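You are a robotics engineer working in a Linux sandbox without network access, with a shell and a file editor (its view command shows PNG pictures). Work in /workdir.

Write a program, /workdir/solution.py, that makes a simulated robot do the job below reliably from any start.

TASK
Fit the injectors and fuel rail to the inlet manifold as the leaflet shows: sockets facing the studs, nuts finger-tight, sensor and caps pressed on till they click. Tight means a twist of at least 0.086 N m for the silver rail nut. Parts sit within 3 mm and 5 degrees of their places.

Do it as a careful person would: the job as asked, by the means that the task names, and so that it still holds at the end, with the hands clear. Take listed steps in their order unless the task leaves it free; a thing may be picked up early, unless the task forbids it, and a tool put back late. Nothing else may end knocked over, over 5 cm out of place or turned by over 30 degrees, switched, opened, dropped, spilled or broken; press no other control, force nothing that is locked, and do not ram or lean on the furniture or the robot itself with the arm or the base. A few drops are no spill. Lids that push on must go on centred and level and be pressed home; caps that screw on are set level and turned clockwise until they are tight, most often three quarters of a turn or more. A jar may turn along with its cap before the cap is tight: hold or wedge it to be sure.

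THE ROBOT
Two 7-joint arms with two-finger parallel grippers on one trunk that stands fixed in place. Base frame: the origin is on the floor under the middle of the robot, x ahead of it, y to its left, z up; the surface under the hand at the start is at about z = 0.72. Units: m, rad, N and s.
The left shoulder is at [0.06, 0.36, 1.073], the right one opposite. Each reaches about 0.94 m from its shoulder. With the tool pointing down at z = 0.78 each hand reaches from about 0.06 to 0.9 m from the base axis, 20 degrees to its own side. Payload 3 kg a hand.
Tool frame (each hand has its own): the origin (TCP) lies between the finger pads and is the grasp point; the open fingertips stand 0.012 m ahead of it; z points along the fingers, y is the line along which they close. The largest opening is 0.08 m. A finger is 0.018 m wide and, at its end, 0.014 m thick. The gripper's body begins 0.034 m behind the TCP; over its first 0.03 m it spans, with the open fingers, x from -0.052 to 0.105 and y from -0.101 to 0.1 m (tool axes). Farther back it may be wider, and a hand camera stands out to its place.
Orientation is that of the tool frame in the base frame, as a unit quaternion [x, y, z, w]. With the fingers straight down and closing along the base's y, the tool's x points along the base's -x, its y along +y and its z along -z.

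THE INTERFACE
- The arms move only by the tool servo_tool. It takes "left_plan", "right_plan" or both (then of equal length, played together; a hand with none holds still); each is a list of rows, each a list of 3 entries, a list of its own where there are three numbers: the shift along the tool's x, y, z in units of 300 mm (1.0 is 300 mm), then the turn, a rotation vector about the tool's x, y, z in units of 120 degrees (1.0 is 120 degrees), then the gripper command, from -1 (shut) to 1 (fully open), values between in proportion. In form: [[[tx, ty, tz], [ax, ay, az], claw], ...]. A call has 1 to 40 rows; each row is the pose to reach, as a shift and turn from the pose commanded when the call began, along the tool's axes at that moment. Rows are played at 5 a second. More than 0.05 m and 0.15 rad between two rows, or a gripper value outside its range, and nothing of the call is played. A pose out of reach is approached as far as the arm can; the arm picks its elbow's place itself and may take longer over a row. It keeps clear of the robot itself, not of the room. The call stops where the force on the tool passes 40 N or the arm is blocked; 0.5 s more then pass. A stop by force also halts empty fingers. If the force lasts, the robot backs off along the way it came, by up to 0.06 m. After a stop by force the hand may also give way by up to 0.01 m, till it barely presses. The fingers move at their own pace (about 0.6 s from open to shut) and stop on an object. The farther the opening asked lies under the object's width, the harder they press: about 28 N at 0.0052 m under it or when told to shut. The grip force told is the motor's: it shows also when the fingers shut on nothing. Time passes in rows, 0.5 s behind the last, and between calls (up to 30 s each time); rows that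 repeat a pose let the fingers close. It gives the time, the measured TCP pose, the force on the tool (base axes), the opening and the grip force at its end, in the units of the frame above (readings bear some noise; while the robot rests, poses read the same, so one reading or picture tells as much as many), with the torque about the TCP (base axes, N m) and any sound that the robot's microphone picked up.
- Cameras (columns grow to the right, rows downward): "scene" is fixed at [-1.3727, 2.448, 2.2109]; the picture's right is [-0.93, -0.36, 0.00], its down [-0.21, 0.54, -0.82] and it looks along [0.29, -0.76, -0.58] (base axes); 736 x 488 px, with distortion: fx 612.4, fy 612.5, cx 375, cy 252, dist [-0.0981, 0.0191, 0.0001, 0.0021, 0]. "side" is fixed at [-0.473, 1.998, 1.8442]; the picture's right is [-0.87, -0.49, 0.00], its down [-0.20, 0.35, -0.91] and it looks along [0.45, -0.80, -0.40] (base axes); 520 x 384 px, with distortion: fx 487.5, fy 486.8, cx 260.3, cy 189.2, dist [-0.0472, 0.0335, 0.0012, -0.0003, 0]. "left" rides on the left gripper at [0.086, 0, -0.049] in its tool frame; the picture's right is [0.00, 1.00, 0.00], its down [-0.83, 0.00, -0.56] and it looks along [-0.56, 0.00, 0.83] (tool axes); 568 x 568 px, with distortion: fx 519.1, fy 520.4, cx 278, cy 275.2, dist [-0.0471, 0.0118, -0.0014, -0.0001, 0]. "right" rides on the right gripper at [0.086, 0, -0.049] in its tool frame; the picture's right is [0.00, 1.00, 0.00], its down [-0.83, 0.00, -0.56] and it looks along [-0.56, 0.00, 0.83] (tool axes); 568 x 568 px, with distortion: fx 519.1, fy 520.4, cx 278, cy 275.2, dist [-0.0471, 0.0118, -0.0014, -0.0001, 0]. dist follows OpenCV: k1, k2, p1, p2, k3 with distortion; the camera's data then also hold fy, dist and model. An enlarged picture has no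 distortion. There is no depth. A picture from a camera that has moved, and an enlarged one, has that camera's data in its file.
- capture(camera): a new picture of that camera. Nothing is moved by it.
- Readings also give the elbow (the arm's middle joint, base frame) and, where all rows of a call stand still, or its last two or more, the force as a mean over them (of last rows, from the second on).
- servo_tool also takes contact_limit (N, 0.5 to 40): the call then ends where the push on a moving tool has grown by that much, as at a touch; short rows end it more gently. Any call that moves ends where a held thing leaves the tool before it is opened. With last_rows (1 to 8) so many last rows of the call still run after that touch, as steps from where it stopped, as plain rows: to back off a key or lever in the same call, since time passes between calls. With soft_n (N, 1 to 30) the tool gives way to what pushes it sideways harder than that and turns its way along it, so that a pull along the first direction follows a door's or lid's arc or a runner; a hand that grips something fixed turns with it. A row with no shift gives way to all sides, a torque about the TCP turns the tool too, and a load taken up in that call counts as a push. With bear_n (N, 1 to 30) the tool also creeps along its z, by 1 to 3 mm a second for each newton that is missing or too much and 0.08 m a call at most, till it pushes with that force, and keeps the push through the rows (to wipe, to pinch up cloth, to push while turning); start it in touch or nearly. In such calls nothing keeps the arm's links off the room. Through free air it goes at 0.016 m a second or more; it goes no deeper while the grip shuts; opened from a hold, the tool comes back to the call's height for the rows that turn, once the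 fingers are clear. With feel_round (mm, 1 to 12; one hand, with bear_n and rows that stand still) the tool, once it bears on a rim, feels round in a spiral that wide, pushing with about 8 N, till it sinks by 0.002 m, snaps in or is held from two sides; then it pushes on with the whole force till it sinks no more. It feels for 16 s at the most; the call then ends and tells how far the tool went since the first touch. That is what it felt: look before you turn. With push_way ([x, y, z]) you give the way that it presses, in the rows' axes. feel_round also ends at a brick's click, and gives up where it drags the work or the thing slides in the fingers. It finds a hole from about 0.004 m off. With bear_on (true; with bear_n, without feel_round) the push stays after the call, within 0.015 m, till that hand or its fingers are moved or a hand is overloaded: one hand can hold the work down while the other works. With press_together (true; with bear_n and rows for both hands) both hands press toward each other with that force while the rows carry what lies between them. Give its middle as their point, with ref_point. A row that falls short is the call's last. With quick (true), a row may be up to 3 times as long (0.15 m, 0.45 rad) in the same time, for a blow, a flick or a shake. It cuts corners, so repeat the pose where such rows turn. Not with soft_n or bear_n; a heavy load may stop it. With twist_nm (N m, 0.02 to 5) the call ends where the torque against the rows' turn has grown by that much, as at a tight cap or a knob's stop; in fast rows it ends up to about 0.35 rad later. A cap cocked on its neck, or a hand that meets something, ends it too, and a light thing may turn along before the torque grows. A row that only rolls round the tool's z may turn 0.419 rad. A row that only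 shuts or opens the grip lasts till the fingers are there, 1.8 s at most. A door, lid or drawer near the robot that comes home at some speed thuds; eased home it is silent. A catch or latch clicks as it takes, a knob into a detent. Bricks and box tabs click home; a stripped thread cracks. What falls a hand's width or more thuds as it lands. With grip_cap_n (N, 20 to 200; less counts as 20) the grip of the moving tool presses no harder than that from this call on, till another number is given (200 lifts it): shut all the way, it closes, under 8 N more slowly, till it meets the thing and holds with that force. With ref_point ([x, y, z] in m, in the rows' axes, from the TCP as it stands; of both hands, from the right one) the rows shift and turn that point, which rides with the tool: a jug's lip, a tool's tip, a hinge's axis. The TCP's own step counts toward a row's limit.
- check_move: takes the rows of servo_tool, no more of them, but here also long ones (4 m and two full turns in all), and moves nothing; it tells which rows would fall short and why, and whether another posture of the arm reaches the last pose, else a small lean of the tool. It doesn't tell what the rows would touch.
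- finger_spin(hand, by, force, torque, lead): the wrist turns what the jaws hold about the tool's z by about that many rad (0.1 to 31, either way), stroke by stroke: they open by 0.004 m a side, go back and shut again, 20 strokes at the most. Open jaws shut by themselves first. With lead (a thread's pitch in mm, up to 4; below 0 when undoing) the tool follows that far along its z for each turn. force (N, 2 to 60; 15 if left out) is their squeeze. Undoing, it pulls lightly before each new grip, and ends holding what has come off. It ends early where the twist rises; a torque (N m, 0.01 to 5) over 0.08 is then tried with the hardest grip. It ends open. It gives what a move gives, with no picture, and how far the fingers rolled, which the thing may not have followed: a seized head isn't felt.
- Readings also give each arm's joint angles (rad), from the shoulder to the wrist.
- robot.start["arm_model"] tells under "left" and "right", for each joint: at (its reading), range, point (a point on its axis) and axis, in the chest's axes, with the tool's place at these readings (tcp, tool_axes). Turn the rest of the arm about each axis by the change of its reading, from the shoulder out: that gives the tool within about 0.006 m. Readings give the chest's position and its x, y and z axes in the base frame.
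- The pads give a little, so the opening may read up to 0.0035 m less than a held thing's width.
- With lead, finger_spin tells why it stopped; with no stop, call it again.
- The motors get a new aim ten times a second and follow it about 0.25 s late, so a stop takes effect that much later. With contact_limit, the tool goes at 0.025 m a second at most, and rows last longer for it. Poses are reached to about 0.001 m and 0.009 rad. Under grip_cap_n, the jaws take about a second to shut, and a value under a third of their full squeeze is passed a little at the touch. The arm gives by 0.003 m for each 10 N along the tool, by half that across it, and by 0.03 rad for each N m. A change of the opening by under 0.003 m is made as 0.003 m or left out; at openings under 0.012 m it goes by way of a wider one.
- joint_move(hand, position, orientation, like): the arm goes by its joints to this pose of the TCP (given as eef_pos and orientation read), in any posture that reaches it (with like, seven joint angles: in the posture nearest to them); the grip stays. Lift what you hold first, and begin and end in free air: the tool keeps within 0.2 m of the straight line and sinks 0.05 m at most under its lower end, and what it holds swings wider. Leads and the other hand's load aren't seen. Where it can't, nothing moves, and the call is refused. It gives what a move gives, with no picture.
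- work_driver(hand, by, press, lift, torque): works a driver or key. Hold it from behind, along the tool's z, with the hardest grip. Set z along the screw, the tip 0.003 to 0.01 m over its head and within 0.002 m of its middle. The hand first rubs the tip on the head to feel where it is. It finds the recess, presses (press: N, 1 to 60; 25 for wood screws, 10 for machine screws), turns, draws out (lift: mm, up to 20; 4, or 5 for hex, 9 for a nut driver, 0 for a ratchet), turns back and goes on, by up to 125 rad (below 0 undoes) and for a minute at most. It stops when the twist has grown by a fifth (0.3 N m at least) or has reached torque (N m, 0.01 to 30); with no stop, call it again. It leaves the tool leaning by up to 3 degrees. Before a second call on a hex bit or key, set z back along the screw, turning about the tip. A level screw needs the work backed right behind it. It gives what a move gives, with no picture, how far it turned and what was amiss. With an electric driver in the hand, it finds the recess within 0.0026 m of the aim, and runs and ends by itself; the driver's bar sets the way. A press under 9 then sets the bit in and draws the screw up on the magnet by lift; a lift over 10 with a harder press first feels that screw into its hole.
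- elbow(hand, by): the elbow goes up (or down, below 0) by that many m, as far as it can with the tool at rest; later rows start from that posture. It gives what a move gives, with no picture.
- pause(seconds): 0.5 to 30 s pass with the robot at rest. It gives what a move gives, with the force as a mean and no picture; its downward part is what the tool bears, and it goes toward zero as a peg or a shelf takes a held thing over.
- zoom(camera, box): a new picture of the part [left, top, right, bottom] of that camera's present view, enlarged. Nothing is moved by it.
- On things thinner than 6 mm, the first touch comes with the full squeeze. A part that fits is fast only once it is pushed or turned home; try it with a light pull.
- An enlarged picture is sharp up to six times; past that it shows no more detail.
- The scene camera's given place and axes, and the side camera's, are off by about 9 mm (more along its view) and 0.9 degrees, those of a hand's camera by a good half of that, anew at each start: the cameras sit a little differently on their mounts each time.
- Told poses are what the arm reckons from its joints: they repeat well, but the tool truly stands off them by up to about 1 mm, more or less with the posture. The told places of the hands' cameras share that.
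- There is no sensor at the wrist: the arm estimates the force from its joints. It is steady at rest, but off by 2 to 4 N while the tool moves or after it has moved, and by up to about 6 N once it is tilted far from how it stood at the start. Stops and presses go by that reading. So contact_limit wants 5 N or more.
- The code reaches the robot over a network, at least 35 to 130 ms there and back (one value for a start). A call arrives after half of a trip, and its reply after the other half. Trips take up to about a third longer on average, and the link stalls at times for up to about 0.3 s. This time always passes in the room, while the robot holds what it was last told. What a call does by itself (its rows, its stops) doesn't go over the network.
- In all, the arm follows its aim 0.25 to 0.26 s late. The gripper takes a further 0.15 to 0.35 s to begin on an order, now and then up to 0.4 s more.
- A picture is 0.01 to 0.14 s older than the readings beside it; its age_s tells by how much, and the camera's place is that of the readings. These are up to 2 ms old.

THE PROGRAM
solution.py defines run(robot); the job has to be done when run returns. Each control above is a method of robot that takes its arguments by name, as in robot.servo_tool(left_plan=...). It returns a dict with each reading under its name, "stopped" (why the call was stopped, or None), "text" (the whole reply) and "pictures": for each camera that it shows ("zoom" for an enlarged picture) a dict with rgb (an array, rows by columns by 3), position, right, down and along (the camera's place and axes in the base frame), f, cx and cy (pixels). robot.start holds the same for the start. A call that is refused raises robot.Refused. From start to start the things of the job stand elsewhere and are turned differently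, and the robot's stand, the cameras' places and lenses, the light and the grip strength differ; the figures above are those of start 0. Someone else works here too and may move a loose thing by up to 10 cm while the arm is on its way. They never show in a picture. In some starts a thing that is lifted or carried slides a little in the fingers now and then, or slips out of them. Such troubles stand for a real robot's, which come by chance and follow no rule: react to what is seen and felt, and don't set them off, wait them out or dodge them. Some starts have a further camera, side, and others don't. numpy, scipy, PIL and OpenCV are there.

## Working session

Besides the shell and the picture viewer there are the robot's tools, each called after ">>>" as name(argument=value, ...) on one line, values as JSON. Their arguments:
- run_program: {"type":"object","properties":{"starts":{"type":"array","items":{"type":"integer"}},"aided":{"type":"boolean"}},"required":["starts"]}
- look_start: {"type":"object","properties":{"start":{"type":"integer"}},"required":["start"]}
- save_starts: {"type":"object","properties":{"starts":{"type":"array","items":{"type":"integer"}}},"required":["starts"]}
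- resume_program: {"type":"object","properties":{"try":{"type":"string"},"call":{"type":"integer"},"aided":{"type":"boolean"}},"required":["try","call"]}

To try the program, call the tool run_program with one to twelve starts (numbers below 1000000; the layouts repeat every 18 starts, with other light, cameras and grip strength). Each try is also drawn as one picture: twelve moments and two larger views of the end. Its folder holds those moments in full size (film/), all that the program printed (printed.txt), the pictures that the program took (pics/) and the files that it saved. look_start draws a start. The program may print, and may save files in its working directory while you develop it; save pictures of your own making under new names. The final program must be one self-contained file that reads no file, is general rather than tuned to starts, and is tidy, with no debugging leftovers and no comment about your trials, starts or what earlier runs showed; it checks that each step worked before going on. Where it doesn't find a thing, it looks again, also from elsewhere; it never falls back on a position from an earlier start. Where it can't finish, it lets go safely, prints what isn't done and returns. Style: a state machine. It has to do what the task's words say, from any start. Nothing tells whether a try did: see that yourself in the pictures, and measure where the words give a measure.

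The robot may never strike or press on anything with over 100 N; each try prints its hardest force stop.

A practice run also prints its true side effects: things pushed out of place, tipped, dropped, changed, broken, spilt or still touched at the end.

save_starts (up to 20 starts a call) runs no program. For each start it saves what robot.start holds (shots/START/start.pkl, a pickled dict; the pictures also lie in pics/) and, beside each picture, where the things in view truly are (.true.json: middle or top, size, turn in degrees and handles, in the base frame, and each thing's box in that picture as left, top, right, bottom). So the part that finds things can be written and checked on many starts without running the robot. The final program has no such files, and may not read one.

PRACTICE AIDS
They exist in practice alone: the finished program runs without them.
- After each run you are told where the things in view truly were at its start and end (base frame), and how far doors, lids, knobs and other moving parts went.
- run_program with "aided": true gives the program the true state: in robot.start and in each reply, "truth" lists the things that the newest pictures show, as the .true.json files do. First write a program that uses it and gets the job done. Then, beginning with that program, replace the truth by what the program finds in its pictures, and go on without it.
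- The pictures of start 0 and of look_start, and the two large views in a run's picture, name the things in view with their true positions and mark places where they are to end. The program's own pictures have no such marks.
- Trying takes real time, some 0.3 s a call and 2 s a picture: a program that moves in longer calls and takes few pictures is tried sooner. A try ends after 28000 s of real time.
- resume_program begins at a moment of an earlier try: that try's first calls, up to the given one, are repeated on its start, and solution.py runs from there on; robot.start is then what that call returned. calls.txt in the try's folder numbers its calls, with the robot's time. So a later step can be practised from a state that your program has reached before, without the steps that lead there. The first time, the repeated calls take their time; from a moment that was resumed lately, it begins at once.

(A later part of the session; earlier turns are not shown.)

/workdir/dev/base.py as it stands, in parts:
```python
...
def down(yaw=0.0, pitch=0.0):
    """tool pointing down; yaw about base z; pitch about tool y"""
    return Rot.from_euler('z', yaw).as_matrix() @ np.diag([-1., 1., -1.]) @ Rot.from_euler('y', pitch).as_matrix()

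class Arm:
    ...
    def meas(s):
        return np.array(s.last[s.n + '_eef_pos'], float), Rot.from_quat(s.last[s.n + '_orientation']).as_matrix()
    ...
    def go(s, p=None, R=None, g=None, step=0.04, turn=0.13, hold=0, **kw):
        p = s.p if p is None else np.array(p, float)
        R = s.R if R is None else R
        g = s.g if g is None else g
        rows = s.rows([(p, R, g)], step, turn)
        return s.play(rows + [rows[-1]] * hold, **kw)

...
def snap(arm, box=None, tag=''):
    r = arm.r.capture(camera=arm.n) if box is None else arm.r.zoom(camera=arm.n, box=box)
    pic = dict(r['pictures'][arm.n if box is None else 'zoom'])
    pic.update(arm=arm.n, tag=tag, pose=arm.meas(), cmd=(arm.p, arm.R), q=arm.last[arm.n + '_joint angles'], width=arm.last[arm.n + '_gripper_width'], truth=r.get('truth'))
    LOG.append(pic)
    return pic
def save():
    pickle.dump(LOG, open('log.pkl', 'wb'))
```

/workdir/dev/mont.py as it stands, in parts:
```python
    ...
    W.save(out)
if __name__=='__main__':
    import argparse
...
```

```bash
cd /workdir; cat > dev/ortho.py <<'EOF'
import pickle,glob,numpy as np,cv2
def proj(p,P):
    Rc=np.array([p['right'],p['down'],p['along']]); q=(P-p['position'])@Rc.T
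    x=q[...,0]/q[...,2]; y=q[...,1]/q[...,2]
    if 'dist' in p:
        k1,k2,p1,p2,k3=p['dist']; r2=x*x+y*y; f=1+k1*r2+k2*r2*r2
        x,y=x*f+2*p1*x*y+p2*(r2+2*x*x), y*f+p1*(r2+2*y*y)+2*p2*x*y
    return np.stack([p['f']*x+p['cx'],p.get('fy',p['f'])*y+p['cy']],-1)
def ortho(pics,res=0.002,z=0.725):
    xs=np.arange(1.05,0.25,-res); ys=np.arange(0.8,-0.7,-res)
    P=np.stack(np.meshgrid(xs,ys,[z],indexing='ij'),-1)[:,:,0]
    out=np.zeros(P.shape,np.uint8); best=np.full(P.shape[:2],1e9)
    for p in pics:
        uv=proj(p,P).astype(np.float32)
        im=cv2.remap(p['rgb'],uv[...,0],uv[...,1],cv2.INTER_LINEAR)
        d=np.linalg.norm(P[...,:2]-p['position'][:2],axis=-1)
        bad=(uv<0).any(-1)|(uv>567).any(-1)|((uv[...,1]>395)&(abs(uv[...,0]-284)>170))
        d[bad]=2e9; m=d<best; out[m]=im[m]; best[m]=d[m]
    return out
if __name__=='__main__':
    ims=[]
    for s in range(18):
        f=sorted(glob.glob(f'runs/00[56]_start{s}/log.pkl'))[-1]
        o=ortho(pickle.load(open(f,'rb')),0.0022).copy(); cv2.putText(o,str(s),(5,25),0,0.9,(255,0,255),2); ims.append(o)
    for k in range(2):
        cv2.imwrite(f'/tmp/o{k}.png',np.vstack([np.hstack(ims[k*9+i*3:k*9+i*3+3]) for i in range(3)])[...,::-1])
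EOF
python3 dev/ortho.py
```

```text
(no output)
```

View /tmp/o0.png

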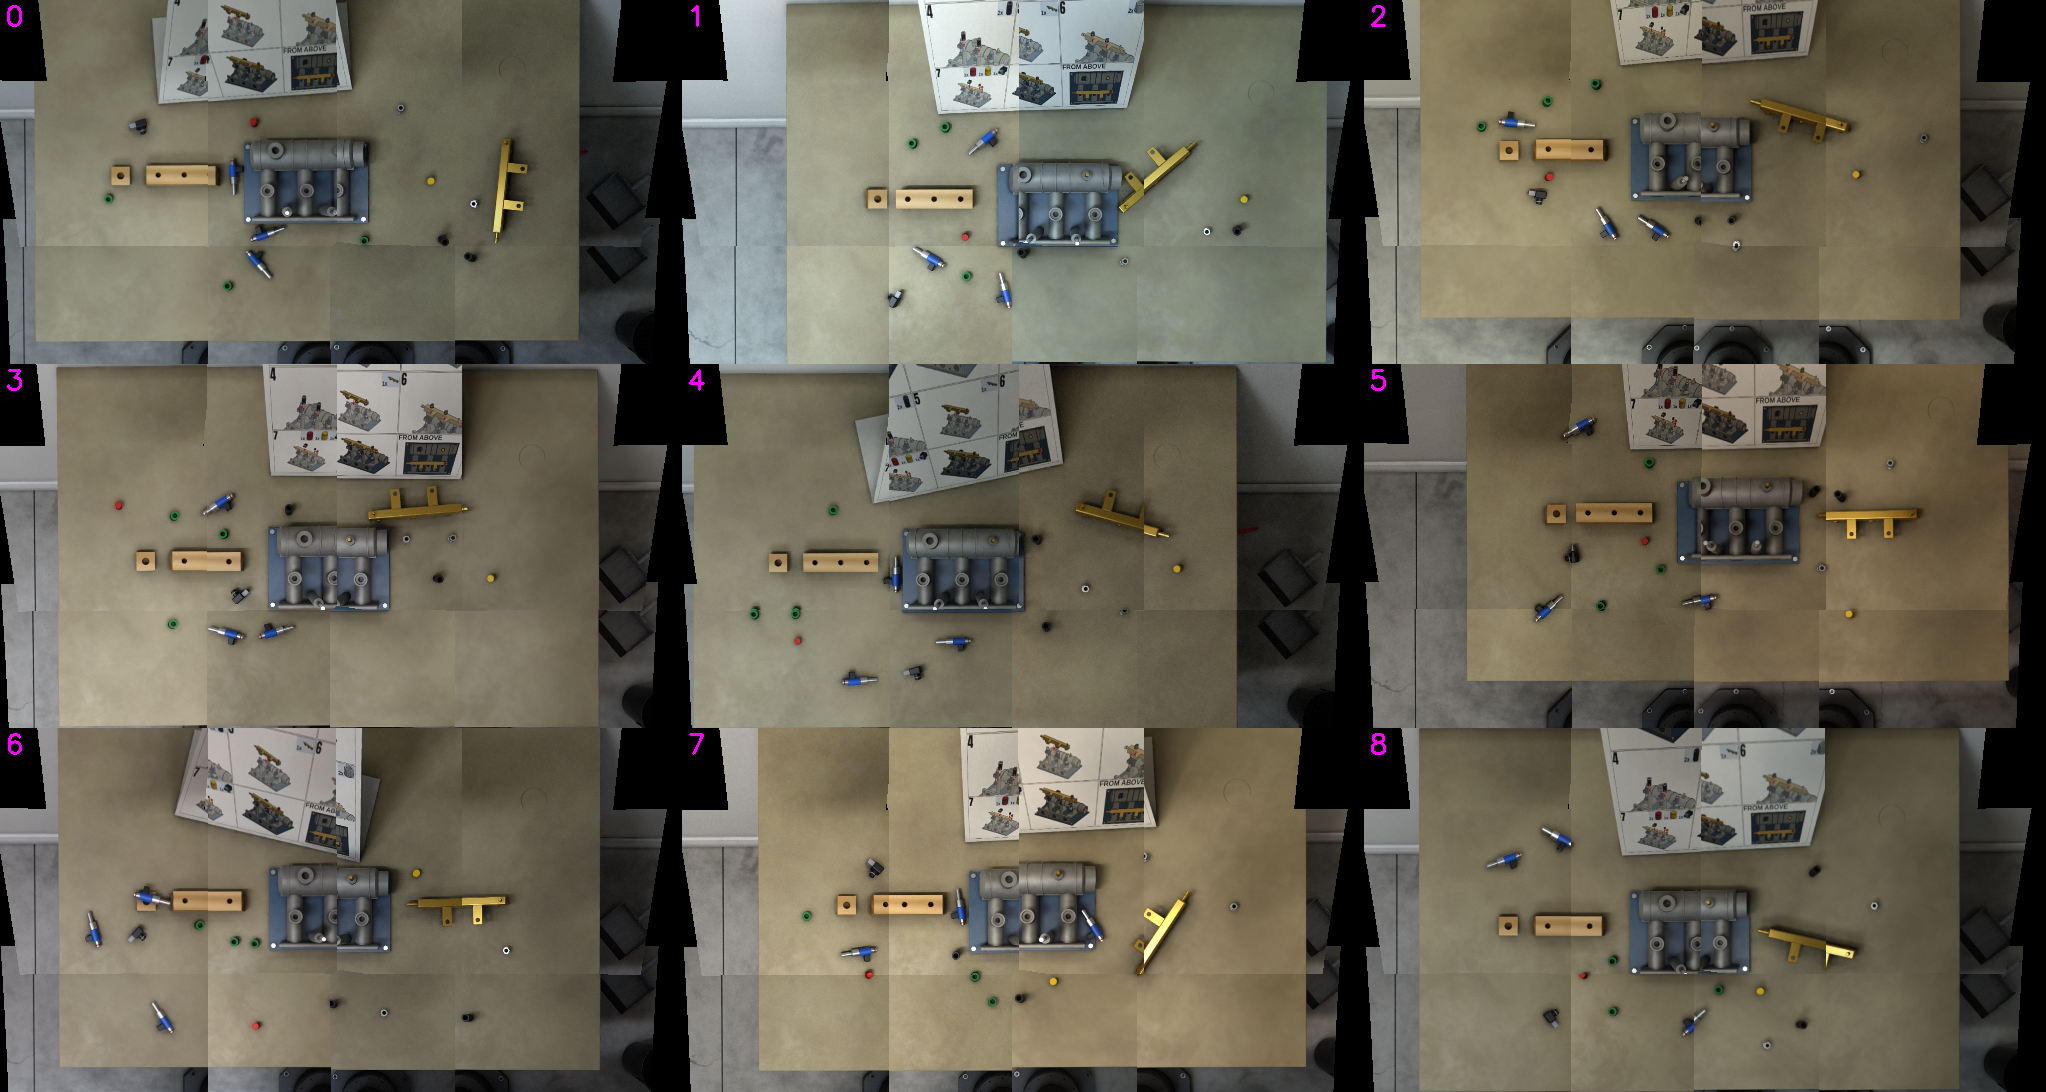

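View /tmp/o1.png

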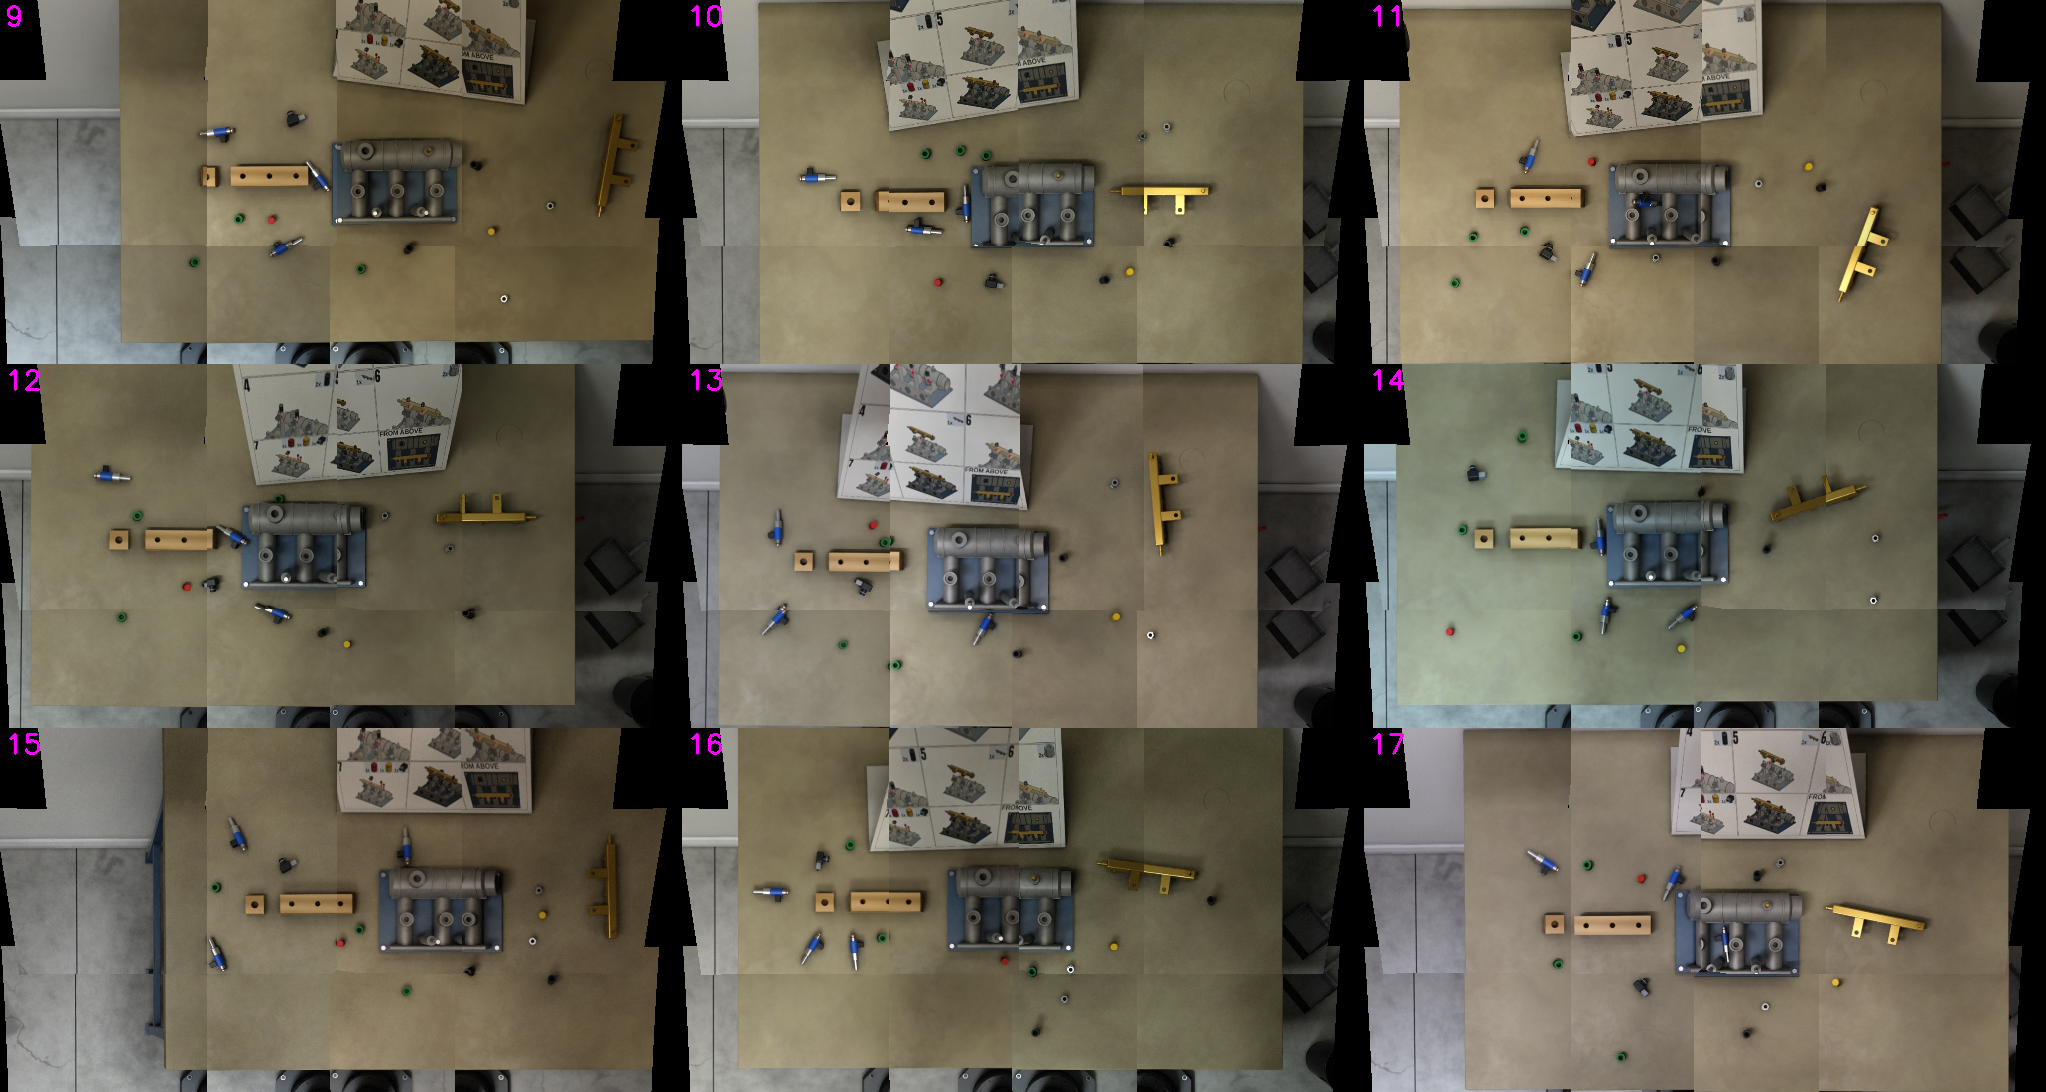

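```bash
cd /workdir
cat >> dev/base.py <<'EOF'
CAMP = np.array([0.086, 0, -0.049])
def view(target, dist, yaw, off):
    """tool pose: camera at dist from target, looking 'off' rad off straight down, heading yaw"""
    R = down(yaw, 0.595 - off)
    al = R @ np.array([-math.sin(0.595), 0, math.cos(0.595)])
    return np.array(target) - al * dist - R @ CAMP, R
def box(arm, P, half):
    p, R = arm.meas(); q = R.T @ (np.array(P) - p) - CAMP
    z = q @ [-math.sin(.595), 0, math.cos(.595)]; u = 278 + 519 * q[1] / z; v = 275 + 519 * (q @ [-math.cos(.595), 0, -math.sin(.595)]) / z
    h = max(48, 519 * half / z); u = np.clip(u, h, 568 - h); v = np.clip(v, h, 568 - h)
    return [float(u - h), float(v - h), float(u + h), float(v + h)]
EOF
cat > dev/e1.py <<'EOF'
def run(robot):
    L = Arm(robot, 'left'); Rr = Arm(robot, 'right')
    M=np.array([0.655,0.135,0.77])
    def v(A,t,d,yaw,off,tag,zooms=(),full=True):
        p,R=view(t,d,yaw,off)
        A.go(p,R,1,hold=4); A.last=robot.pause(seconds=0.5)
        if full: snap(A,[0,0,568,568],tag)
        for P,h in zooms: snap(A,box(A,P,h),tag+'z')
    boss=[0.634,0.135,0.77]; stud=[0.598,0.171,0.85]; port=[0.71,0.19,0.79]; nip=[0.71,0.08,0.79]
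    Z=[(boss,0.03),(stud,0.04),(port,0.03),(nip,0.03)]
    v(L,M,0.30,0,0.0,'m',Z)
    v(L,M,0.30,0,0.6,'m',Z)
    v(L,M,0.28,0,1.0,'m',Z)
    v(L,M,0.30,-0.8,0.5,'m')
    v(L,M,0.30,-1.57,0.95,'m',Z)
    v(L,M,0.30,-1.57,0.2,'m')
    v(L,M,0.30,0.7,0.5,'m')
    v(L,M,0.30,1.4,0.4,'m',Z)
    v(L,M,0.36,0,0.3,'m')
    v(L,[0.663,0.43,0.74],0.27,0,0.0,'rack',[([0.663,0.39,0.74],0.03),([0.663,0.535,0.74],0.03)])
    v(L,[0.663,0.43,0.74],0.27,0,0.9,'rack',[([0.663,0.39,0.74],0.03),([0.663,0.535,0.74],0.03)])
    v(L,[0.663,0.43,0.74],0.27,-1.2,0.6,'rack')
    for t,tag,h in [([0.474,0.226,0.728],'inj',0.05),([0.768,0.495,0.731],'sensor',0.03),([0.612,0.563,0.726],'seal',0.02)]:
        for yaw,off in [(0,0.05),(0.7,0.95),(-0.9,0.95)]:
            v(L,t,0.22,yaw,off,tag,[(t,h)],False)
    L.go([0.5,0.4,1.1],down())
    for t,tag,h in [([0.627,-0.32,0.74],'rail',0.06),([0.601,-0.237,0.725],'nut',0.02),([0.522,-0.167,0.735],'spacer',0.025),([0.651,-0.14,0.728],'cap',0.02)]:
        for yaw,off in [(0,0.05),(0.0,0.95),(1.3,0.95)]:
            v(Rr,t,0.25,yaw,off,tag,[(t,h)],tag=='rail')
    v(Rr,[0.627,-0.32,0.74],0.25,-1.3,0.95,'rail',[([0.70,-0.32,0.74],0.045),([0.55,-0.32,0.74],0.045)])
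    # the left hand seen by the right camera
    Rr.go([0.5,-0.25,1.1],down())
    p,R=view([0.5,0.2,1.0],0.36,1.57,1.45); Rr.go(p,R,1,hold=3)
    for yaw,g in [(0,1),(1.57,1),(0.8,0),(-1.57,-1)]:
        L.go([0.5,0.2,0.96],down(yaw),g,hold=4); Rr.last=L.last
        pic=snap(Rr,[0,0,568,568],'hand'); pic['other']=L.meas()
        pic=snap(Rr,box(Rr,[0.5,0.2,0.985],0.07),'handz'); pic['other']=L.meas()
        snap(L,None,'own')
    save()
EOF
cat dev/base.py dev/e1.py > solution.py
```

```text
(no output)
```

>>> run_program(starts=[0])

```text
start 0: the program ran to its end; ended at 178 s after 150 calls; force stops 1, the hardest at 40 N; side effects: none; picture: runs/007_start0/film.png
truly, at the start (base frame, m): fuel injector middle [0.542, 0.215, 0.728], turned -161.0 degrees; fuel injector middle [0.663, 0.281, 0.728], turned 92.0 degrees; fuel injector middle [0.474, 0.226, 0.728], turned 131.0 degrees; rail spacer middle [0.522, -0.167, 0.735], turned 5.0 degrees; fuel rail middle [0.627, -0.32, 0.74], turned -6.0 degrees; silver rail nut middle [0.601, -0.237, 0.725], turned -116.0 degrees; silver rail nut middle [0.809, -0.075, 0.725], turned 62.0 degrees; air sensor middle [0.768, 0.495, 0.731], turned 157.0 degrees; yellow vacuum cap middle [0.651, -0.14, 0.728], turned -18.0 degrees; red valve cap middle [0.782, 0.242, 0.728], turned -90.0 degrees
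truly, at the end (base frame, m): injector seal middle [0.521, 0.003, 0.726], turned 56.0 degrees; fuel injector middle [0.542, 0.215, 0.728], turned -161.0 degrees; injector seal middle [0.612, 0.563, 0.726], turned 165.0 degrees; fuel injector middle [0.663, 0.281, 0.728], turned 92.0 degrees; injector seal middle [0.423, 0.3, 0.726], turned 91.0 degrees; fuel injector middle [0.474, 0.226, 0.728], turned 131.0 degrees; fuel rail middle [0.627, -0.32, 0.74], turned -6.0 degrees; air sensor middle [0.768, 0.495, 0.731], turned 157.0 degrees; yellow vacuum cap middle [0.651, -0.14, 0.728], turned -18.0 degrees
STOP stopped in row 4 (left hand): the force on the tool passed its limit at 40 N (the readings are from after the stop); the commanded pose is now the measured one
```

```bash
cd /workdir; cat > dev/sh.py <<'EOF'
import pickle,sys,numpy as np,cv2
def load(run): 
    import glob
    return pickle.load(open(glob.glob(f'/workdir/runs/{run}*/log.pkl')[0],'rb'))
def grid(ims,cols=3,size=480,labels=None,out='/tmp/m.png',rot=True):
    o=[]
    for i,im in enumerate(ims):
        im=cv2.resize(np.ascontiguousarray(im[::-1,::-1] if rot else im),(size,size),interpolation=cv2.INTER_AREA)
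        if labels: cv2.putText(im,str(labels[i]),(4,16),0,0.5,(255,0,255),1)
        o.append(im)
    while len(o)%cols: o.append(o[0]*0)
    cv2.imwrite(out,np.vstack([np.hstack(o[i:i+cols]) for i in range(0,len(o),cols)])[...,::-1])
if __name__=='__main__':
    L=load(sys.argv[1]); idx=eval(sys.argv[2])
    grid([L[i]['rgb'] for i in idx],int(sys.argv[3]),int(sys.argv[4]),[f"{i} {L[i]['tag']}" for i in idx])
EOF
python3 -c "
import sys; sys.path.insert(0,'dev')
from sh import *
L=load('007'); print([(i,p['tag']) for i,p in enumerate(L)])"; python3 dev/sh.py 007 "[len(L)-k for k in (12,9,6,3,11,8,5,2)]" 4 480
```

```text
[(0, 'm'), (1, 'mz'), (2, 'mz'), (3, 'mz'), (4, 'mz'), (5, 'm'), (6, 'mz'), (7, 'mz'), (8, 'mz'), (9, 'mz'), (10, 'm'), (11, 'mz'), (12, 'mz'), (13, 'mz'), (14, 'mz'), (15, 'm'), (16, 'm'), (17, 'mz'), (18, 'mz'), (19, 'mz'), (20, 'mz'), (21, 'm'), (22, 'm'), (23, 'm'), (24, 'mz'), (25, 'mz'), (26, 'mz'), (27, 'mz'), (28, 'm'), (29, 'rack'), (30, 'rackz'), (31, 'rackz'), (32, 'rack'), (33, 'rackz'), (34, 'rackz'), (35, 'rack'), (36, 'injz'), (37, 'injz'), (38, 'injz'), (39, 'sensorz'), (40, 'sensorz'), (41, 'sensorz'), (42, 'sealz'), (43, 'sealz'), (44, 'sealz'), (45, 'rail'), (46, 'railz'), (47, 'rail'), (48, 'railz'), (49, 'rail'), (50, 'railz'), (51, 'nutz'), (52, 'nutz'), (53, 'nutz'), (54, 'spacerz'), (55, 'spacerz'), (56, 'spacerz'), (57, 'capz'), (58, 'capz'), (59, 'capz'), (60, 'rail'), (61, 'railz'), (62, 'railz'), (63, 'hand'), (64, 'handz'), (65, 'own'), (66, 'hand'), (67, 'handz'), (68, 'own'), (69, 'hand'), (70, 'handz'), (71, 'own'), (72, 'hand'), (73, 'handz'), (74, 'own')]
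```

View /tmp/m.png

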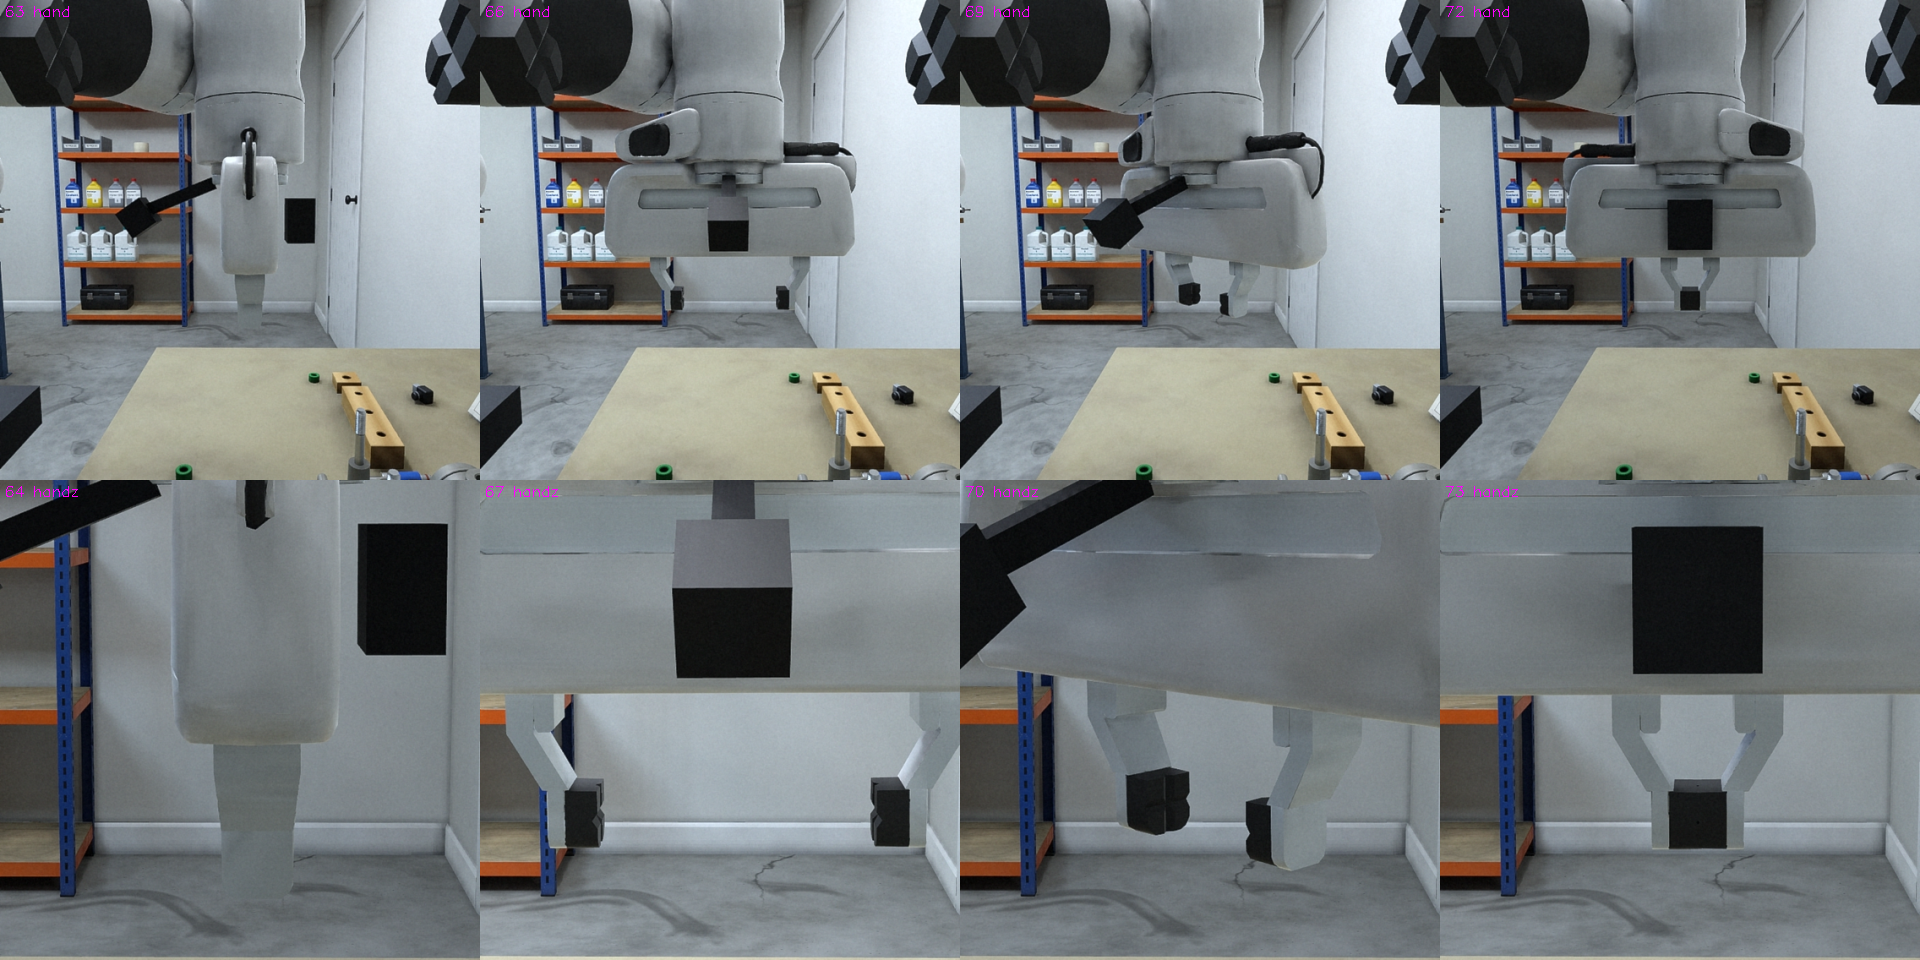

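```bash
cd /workdir; grep -n -i stop runs/007_start0/calls.txt; python3 -c "
import sys; sys.path.insert(0,'dev')
from sh import *
L=load('007')
for i,p in enumerate(L):
    e=np.linalg.norm(p['pose'][0]-p['cmd'][0])
    if p['tag'] in('m','rack') or i in (36,37,38,39,40,41,42,43,44): print(i,p['tag'],np.round(p['pose'][0],3),round(e*1000,1),p['q'])
"; python3 dev/sh.py 007 "[36,37,38,39,40,41,42,43,51,52,54,55,57,58,46,48,50,60,61,62]" 5 400
```

```text
0 m [0.696 0.138 0.984] 5.2 [0.237, 1.1, 0.129, 0.536, 0.075, 2.063, 0.346]
5 m [0.57  0.138 0.971] 4.6 [0.25, 0.141, 0.164, 2.171, -0.038, 0.817, 0.44]
10 m [0.516 0.138 0.911] 4.0 [0.354, 0.086, 0.03, 2.536, -0.885, 0.206, 1.229]
15 m [0.608 0.183 0.979] 4.6 [0.141, 0.227, 0.19, 2.009, -0.108, 0.986, -0.407]
16 m [0.653 0.284 0.931] 4.1 [-0.239, 0.333, 0.307, 2.047, 0.365, 0.78, -1.778]
21 m [0.652 0.137 0.988] 5.1 [0.305, 0.435, 0.178, 1.679, -0.456, 1.25, -0.897]
22 m [0.604 0.098 0.978] 4.5 [0.422, 0.279, 0.009, 1.941, 0.093, 0.951, 1.072]
23 m [0.645 0.097 0.984] 5.0 [0.433, 0.344, -0.054, 1.852, 0.255, 0.911, 1.625]
28 m [0.614 0.138 1.044] 4.9 [0.279, 0.333, 0.08, 1.653, 0.075, 1.424, 0.34]
29 rack [0.704 0.433 0.924] 5.1 [-0.035, 0.904, -0.103, 1.03, 0.012, 1.787, -0.126]
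32 rack [0.547 0.433 0.888] 3.3 [-0.108, 0.113, 0.002, 2.613, 0.323, 0.106, -0.428]
35 rack [0.637 0.495 0.916] 4.0 [-0.274, 0.326, 0.044, 2.063, -0.005, 0.74, -1.428]
36 injz [0.51  0.229 0.862] 3.8 [0.171, 0.379, 0.072, 2.101, 0.103, 1.185, 0.175]
37 injz [0.411 0.176 0.839] 3.0 [2.084, 0.559, -1.236, 2.758, 0.723, 0.244, 0.897]
38 injz [0.422 0.293 0.839] 3.6 [0.262, 0.264, -0.482, 2.669, -1.686, -0.442, 0.646]
39 sensorz [0.508 0.339 0.844] 336.0 [-0.04, 0.487, -0.052, 2.03, -2.786, -0.572, 2.065]
40 sensorz [0.426 0.335 0.767] 309.7 [-2.152, 1.696, 0.716, 2.637, -2.855, 0.363, 1.119]
41 sensorz [0.438 0.347 0.772] 0.4 [-1.984, 1.58, 0.808, 2.545, -2.756, 0.195, 0.958]
42 sealz [0.649 0.563 0.861] 1.6 [-0.857, 1.028, 0.866, 1.326, -0.752, 1.681, 0.082]
43 sealz [0.55  0.511 0.839] 0.7 [-1.171, 0.438, 0.764, 2.391, -1.443, 0.365, 1.55]
44 sealz [0.561 0.626 0.838] 0.3 [-1.752, 1.073, 1.187, 2.115, -0.946, 0.761, -0.941]
```

View /tmp/m.png

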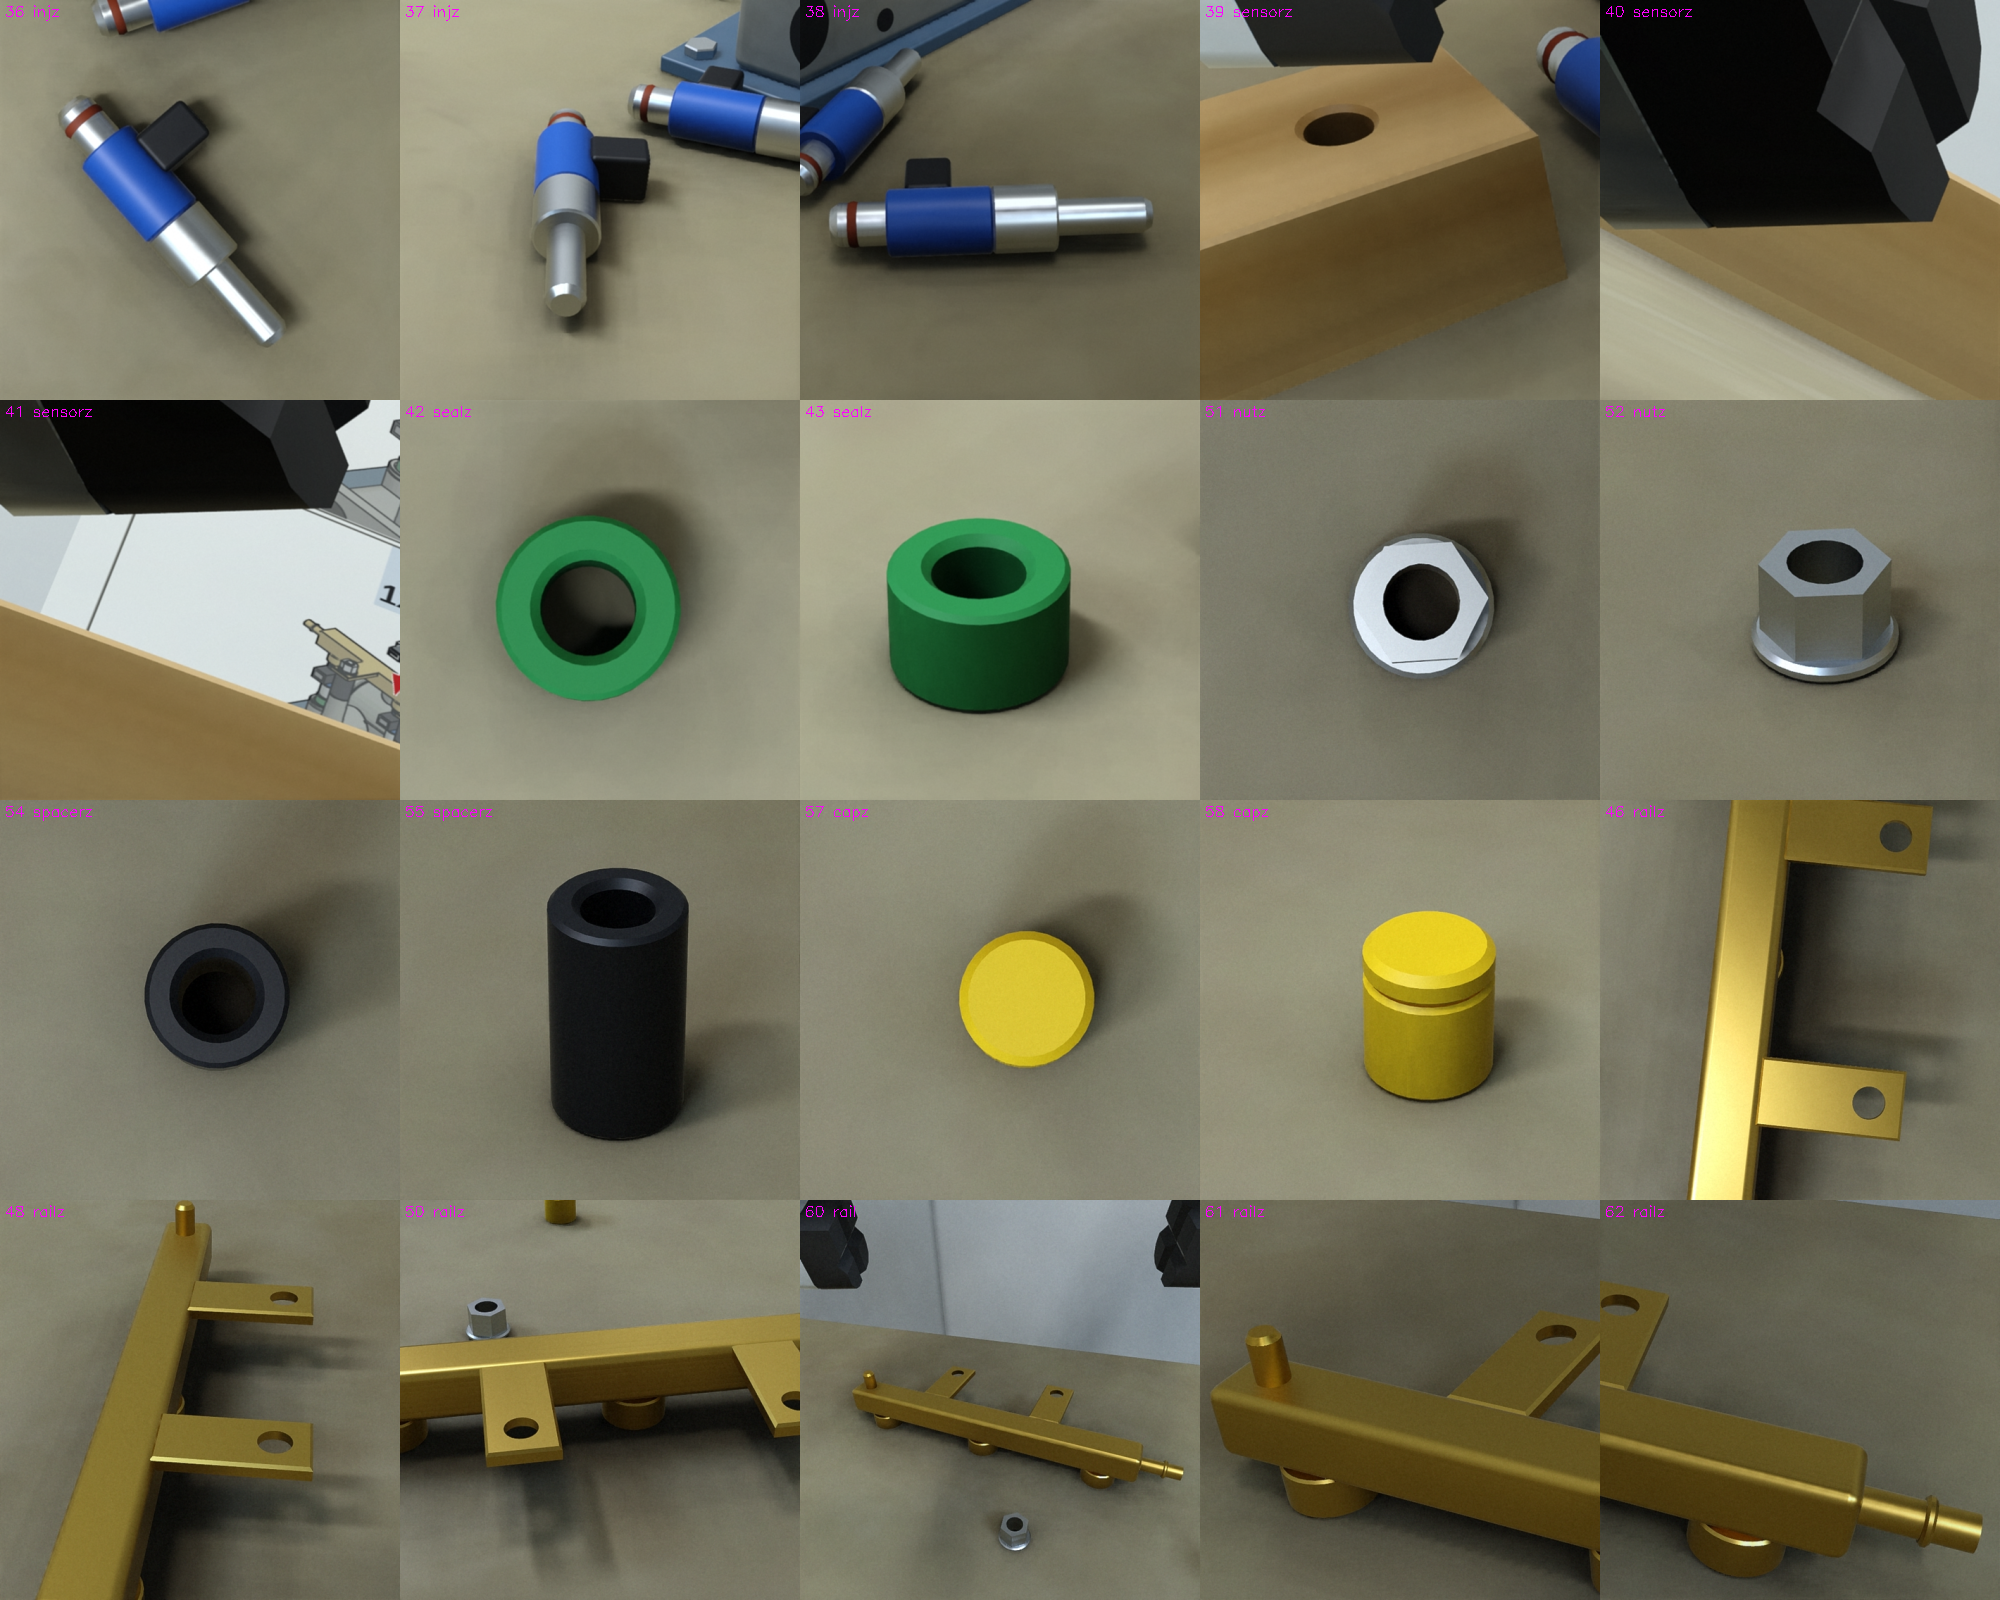

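```bash
cd /workdir
python3 -c "
import pickle,numpy as np
from scipy.spatial.transform import Rotation as Rot
np.set_printoptions(precision=4,suppress=True,linewidth=150)
for s in (0,1,2,3,4,5,9,15):
    d=pickle.load(open(f'shots/{s}/start.pkl','rb'))
    C=np.array(d['chest axes']).T; c=np.array(d['chest position'])
    for h in ('left','right'):
        m=d['arm_model'][h]; R=C@np.array(m['tool_axes']).T; p=c+C@m['tcp']; P=d['pictures'][h]
        print(s,h,c,(p-d[h+'_eef_pos'])*1000,R.T@(P['position']-d[h+'_eef_pos']),R.T@P['along'],R.T@P['right'][:],P['f'],P['cx'],P['cy'],P['rgb'].shape[:2], np.array(m['point'][0]))
"
```

```text
0 left [-0.0001 -0.      1.0731] [-0.0178  0.0403  0.1   ] [ 0.0865 -0.0008 -0.0488] [-0.5625 -0.0007  0.8269] [0.0001 1.     0.0008] 519.1 278.0 275.2 (568, 568) [0.06 0.36 0.  ]
0 right [-0.0001 -0.      1.0731] [0.1339 0.0322 0.2   ] [ 0.0857  0.0001 -0.0485] [-0.5629 -0.0007  0.8266] [0.0003 1.     0.001 ] 519.1 278.0 275.2 (568, 568) [ 0.06 -0.36  0.  ]
1 left [0.0001 0.0001 1.0731] [-0.0195  0.263   0.1   ] [ 0.0859  0.001  -0.0488] [-0.5621 -0.0004  0.8271] [-0.0006  1.      0.0001] 519.1 278.0 275.2 (568, 568) [0.06 0.36 0.  ]
1 right [0.0001 0.0001 1.0731] [-0.0443  0.0858  0.3   ] [ 0.0862 -0.     -0.0485] [-0.5622 -0.0004  0.827 ] [-0.0007  1.      0.0001] 519.1 278.0 275.2 (568, 568) [ 0.06 -0.36  0.  ]
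2 left [-0.     -0.      1.0732] [ 0.013  -0.0976  0.2   ] [ 0.0851  0.0003 -0.0487] [-0.563   0.0008  0.8265] [ 0.0005  1.     -0.0005] 519.1 278.0 275.2 (568, 568) [0.06 0.36 0.  ]
2 right [-0.     -0.      1.0732] [-0.      0.1411  0.1   ] [ 0.0862  0.0001 -0.0481] [-0.563   0.0009  0.8266] [ 0.0005  1.     -0.0008] 519.1 278.0 275.2 (568, 568) [ 0.06 -0.36  0.  ]
3 left [-0.0003 -0.      1.0732] [-0.5  0.1  0. ] [ 0.0864  0.0009 -0.0485] [-0.5619  0.0003  0.8272] [ 0.0005  1.     -0.0001] 519.1 278.0 275.2 (568, 568) [0.06 0.36 0.  ]
3 right [-0.0003 -0.      1.0732] [-0.4 -0.1  0.1] [ 0.0862 -0.0002 -0.0481] [-0.5614  0.0003  0.8276] [ 0.0005  1.     -0.    ] 519.1 278.0 275.2 (568, 568) [ 0.06 -0.36  0.  ]
4 left [0.     0.0001 1.073 ] [-0.1  0.1 -0.2] [ 0.0862 -0.0011 -0.0486] [-0.5621  0.0009  0.8272] [ 0.0011  1.     -0.0005] 519.1 278.0 275.2 (568, 568) [0.06 0.36 0.  ]
4 right [0.     0.0001 1.073 ] [0.2 0.2 0.1] [ 0.0857  0.     -0.0482] [-0.5622  0.0005  0.8271] [ 0.0007  1.     -0.0001] 519.1 278.0 275.2 (568, 568) [ 0.06 -0.36  0.  ]
5 left [-0.0001  0.0001  1.0731] [0.2057 0.2396 0.    ] [ 0.0849 -0.0005 -0.0487] [-0.563   0.0009  0.8265] [0.0017 1.     0.0001] 519.1 278.0 275.2 (568, 568) [0.06 0.36 0.  ]
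5 right [-0.0001  0.0001  1.0731] [-0.0826 -0.0038  0.3   ] [ 0.0859 -0.     -0.0485] [-0.5629  0.0008  0.8265] [0.0017 1.     0.0002] 519.1 278.0 275.2 (568, 568) [ 0.06 -0.36  0.  ]
9 left [-0.      0.0002  1.073 ] [-0.1602  0.1422  0.1   ] [ 0.0857  0.0006 -0.049 ] [-0.5621  0.0002  0.827 ] [0.0005 1.     0.0001] 519.1 278.0 275.2 (568, 568) [0.06 0.36 0.  ]
9 right [-0.      0.0002  1.073 ] [0.1316 0.3924 0.    ] [ 0.0861  0.0004 -0.0486] [-0.5625  0.0002  0.8268] [ 0.0003  1.     -0.0001] 519.1 278.0 275.2 (568, 568) [ 0.06 -0.36  0.  ]
15 left [-0.      0.0001  1.0732] [-0.1415  0.0476  0.2   ] [ 0.0869  0.0002 -0.0489] [-0.5635 -0.0012  0.8262] [-0.0008  1.      0.0009] 519.1 278.0 275.2 (568, 568) [0.06 0.36 0.  ]
15 right [-0.      0.0001  1.0732] [-0.0077  0.1894  0.3   ] [ 0.0861 -0.     -0.0485] [-0.5635 -0.0007  0.8261] [-0.0006  1.      0.0005] 519.1 278.0 275.2 (568, 568) [ 0.06 -0.36  0.  ]
```

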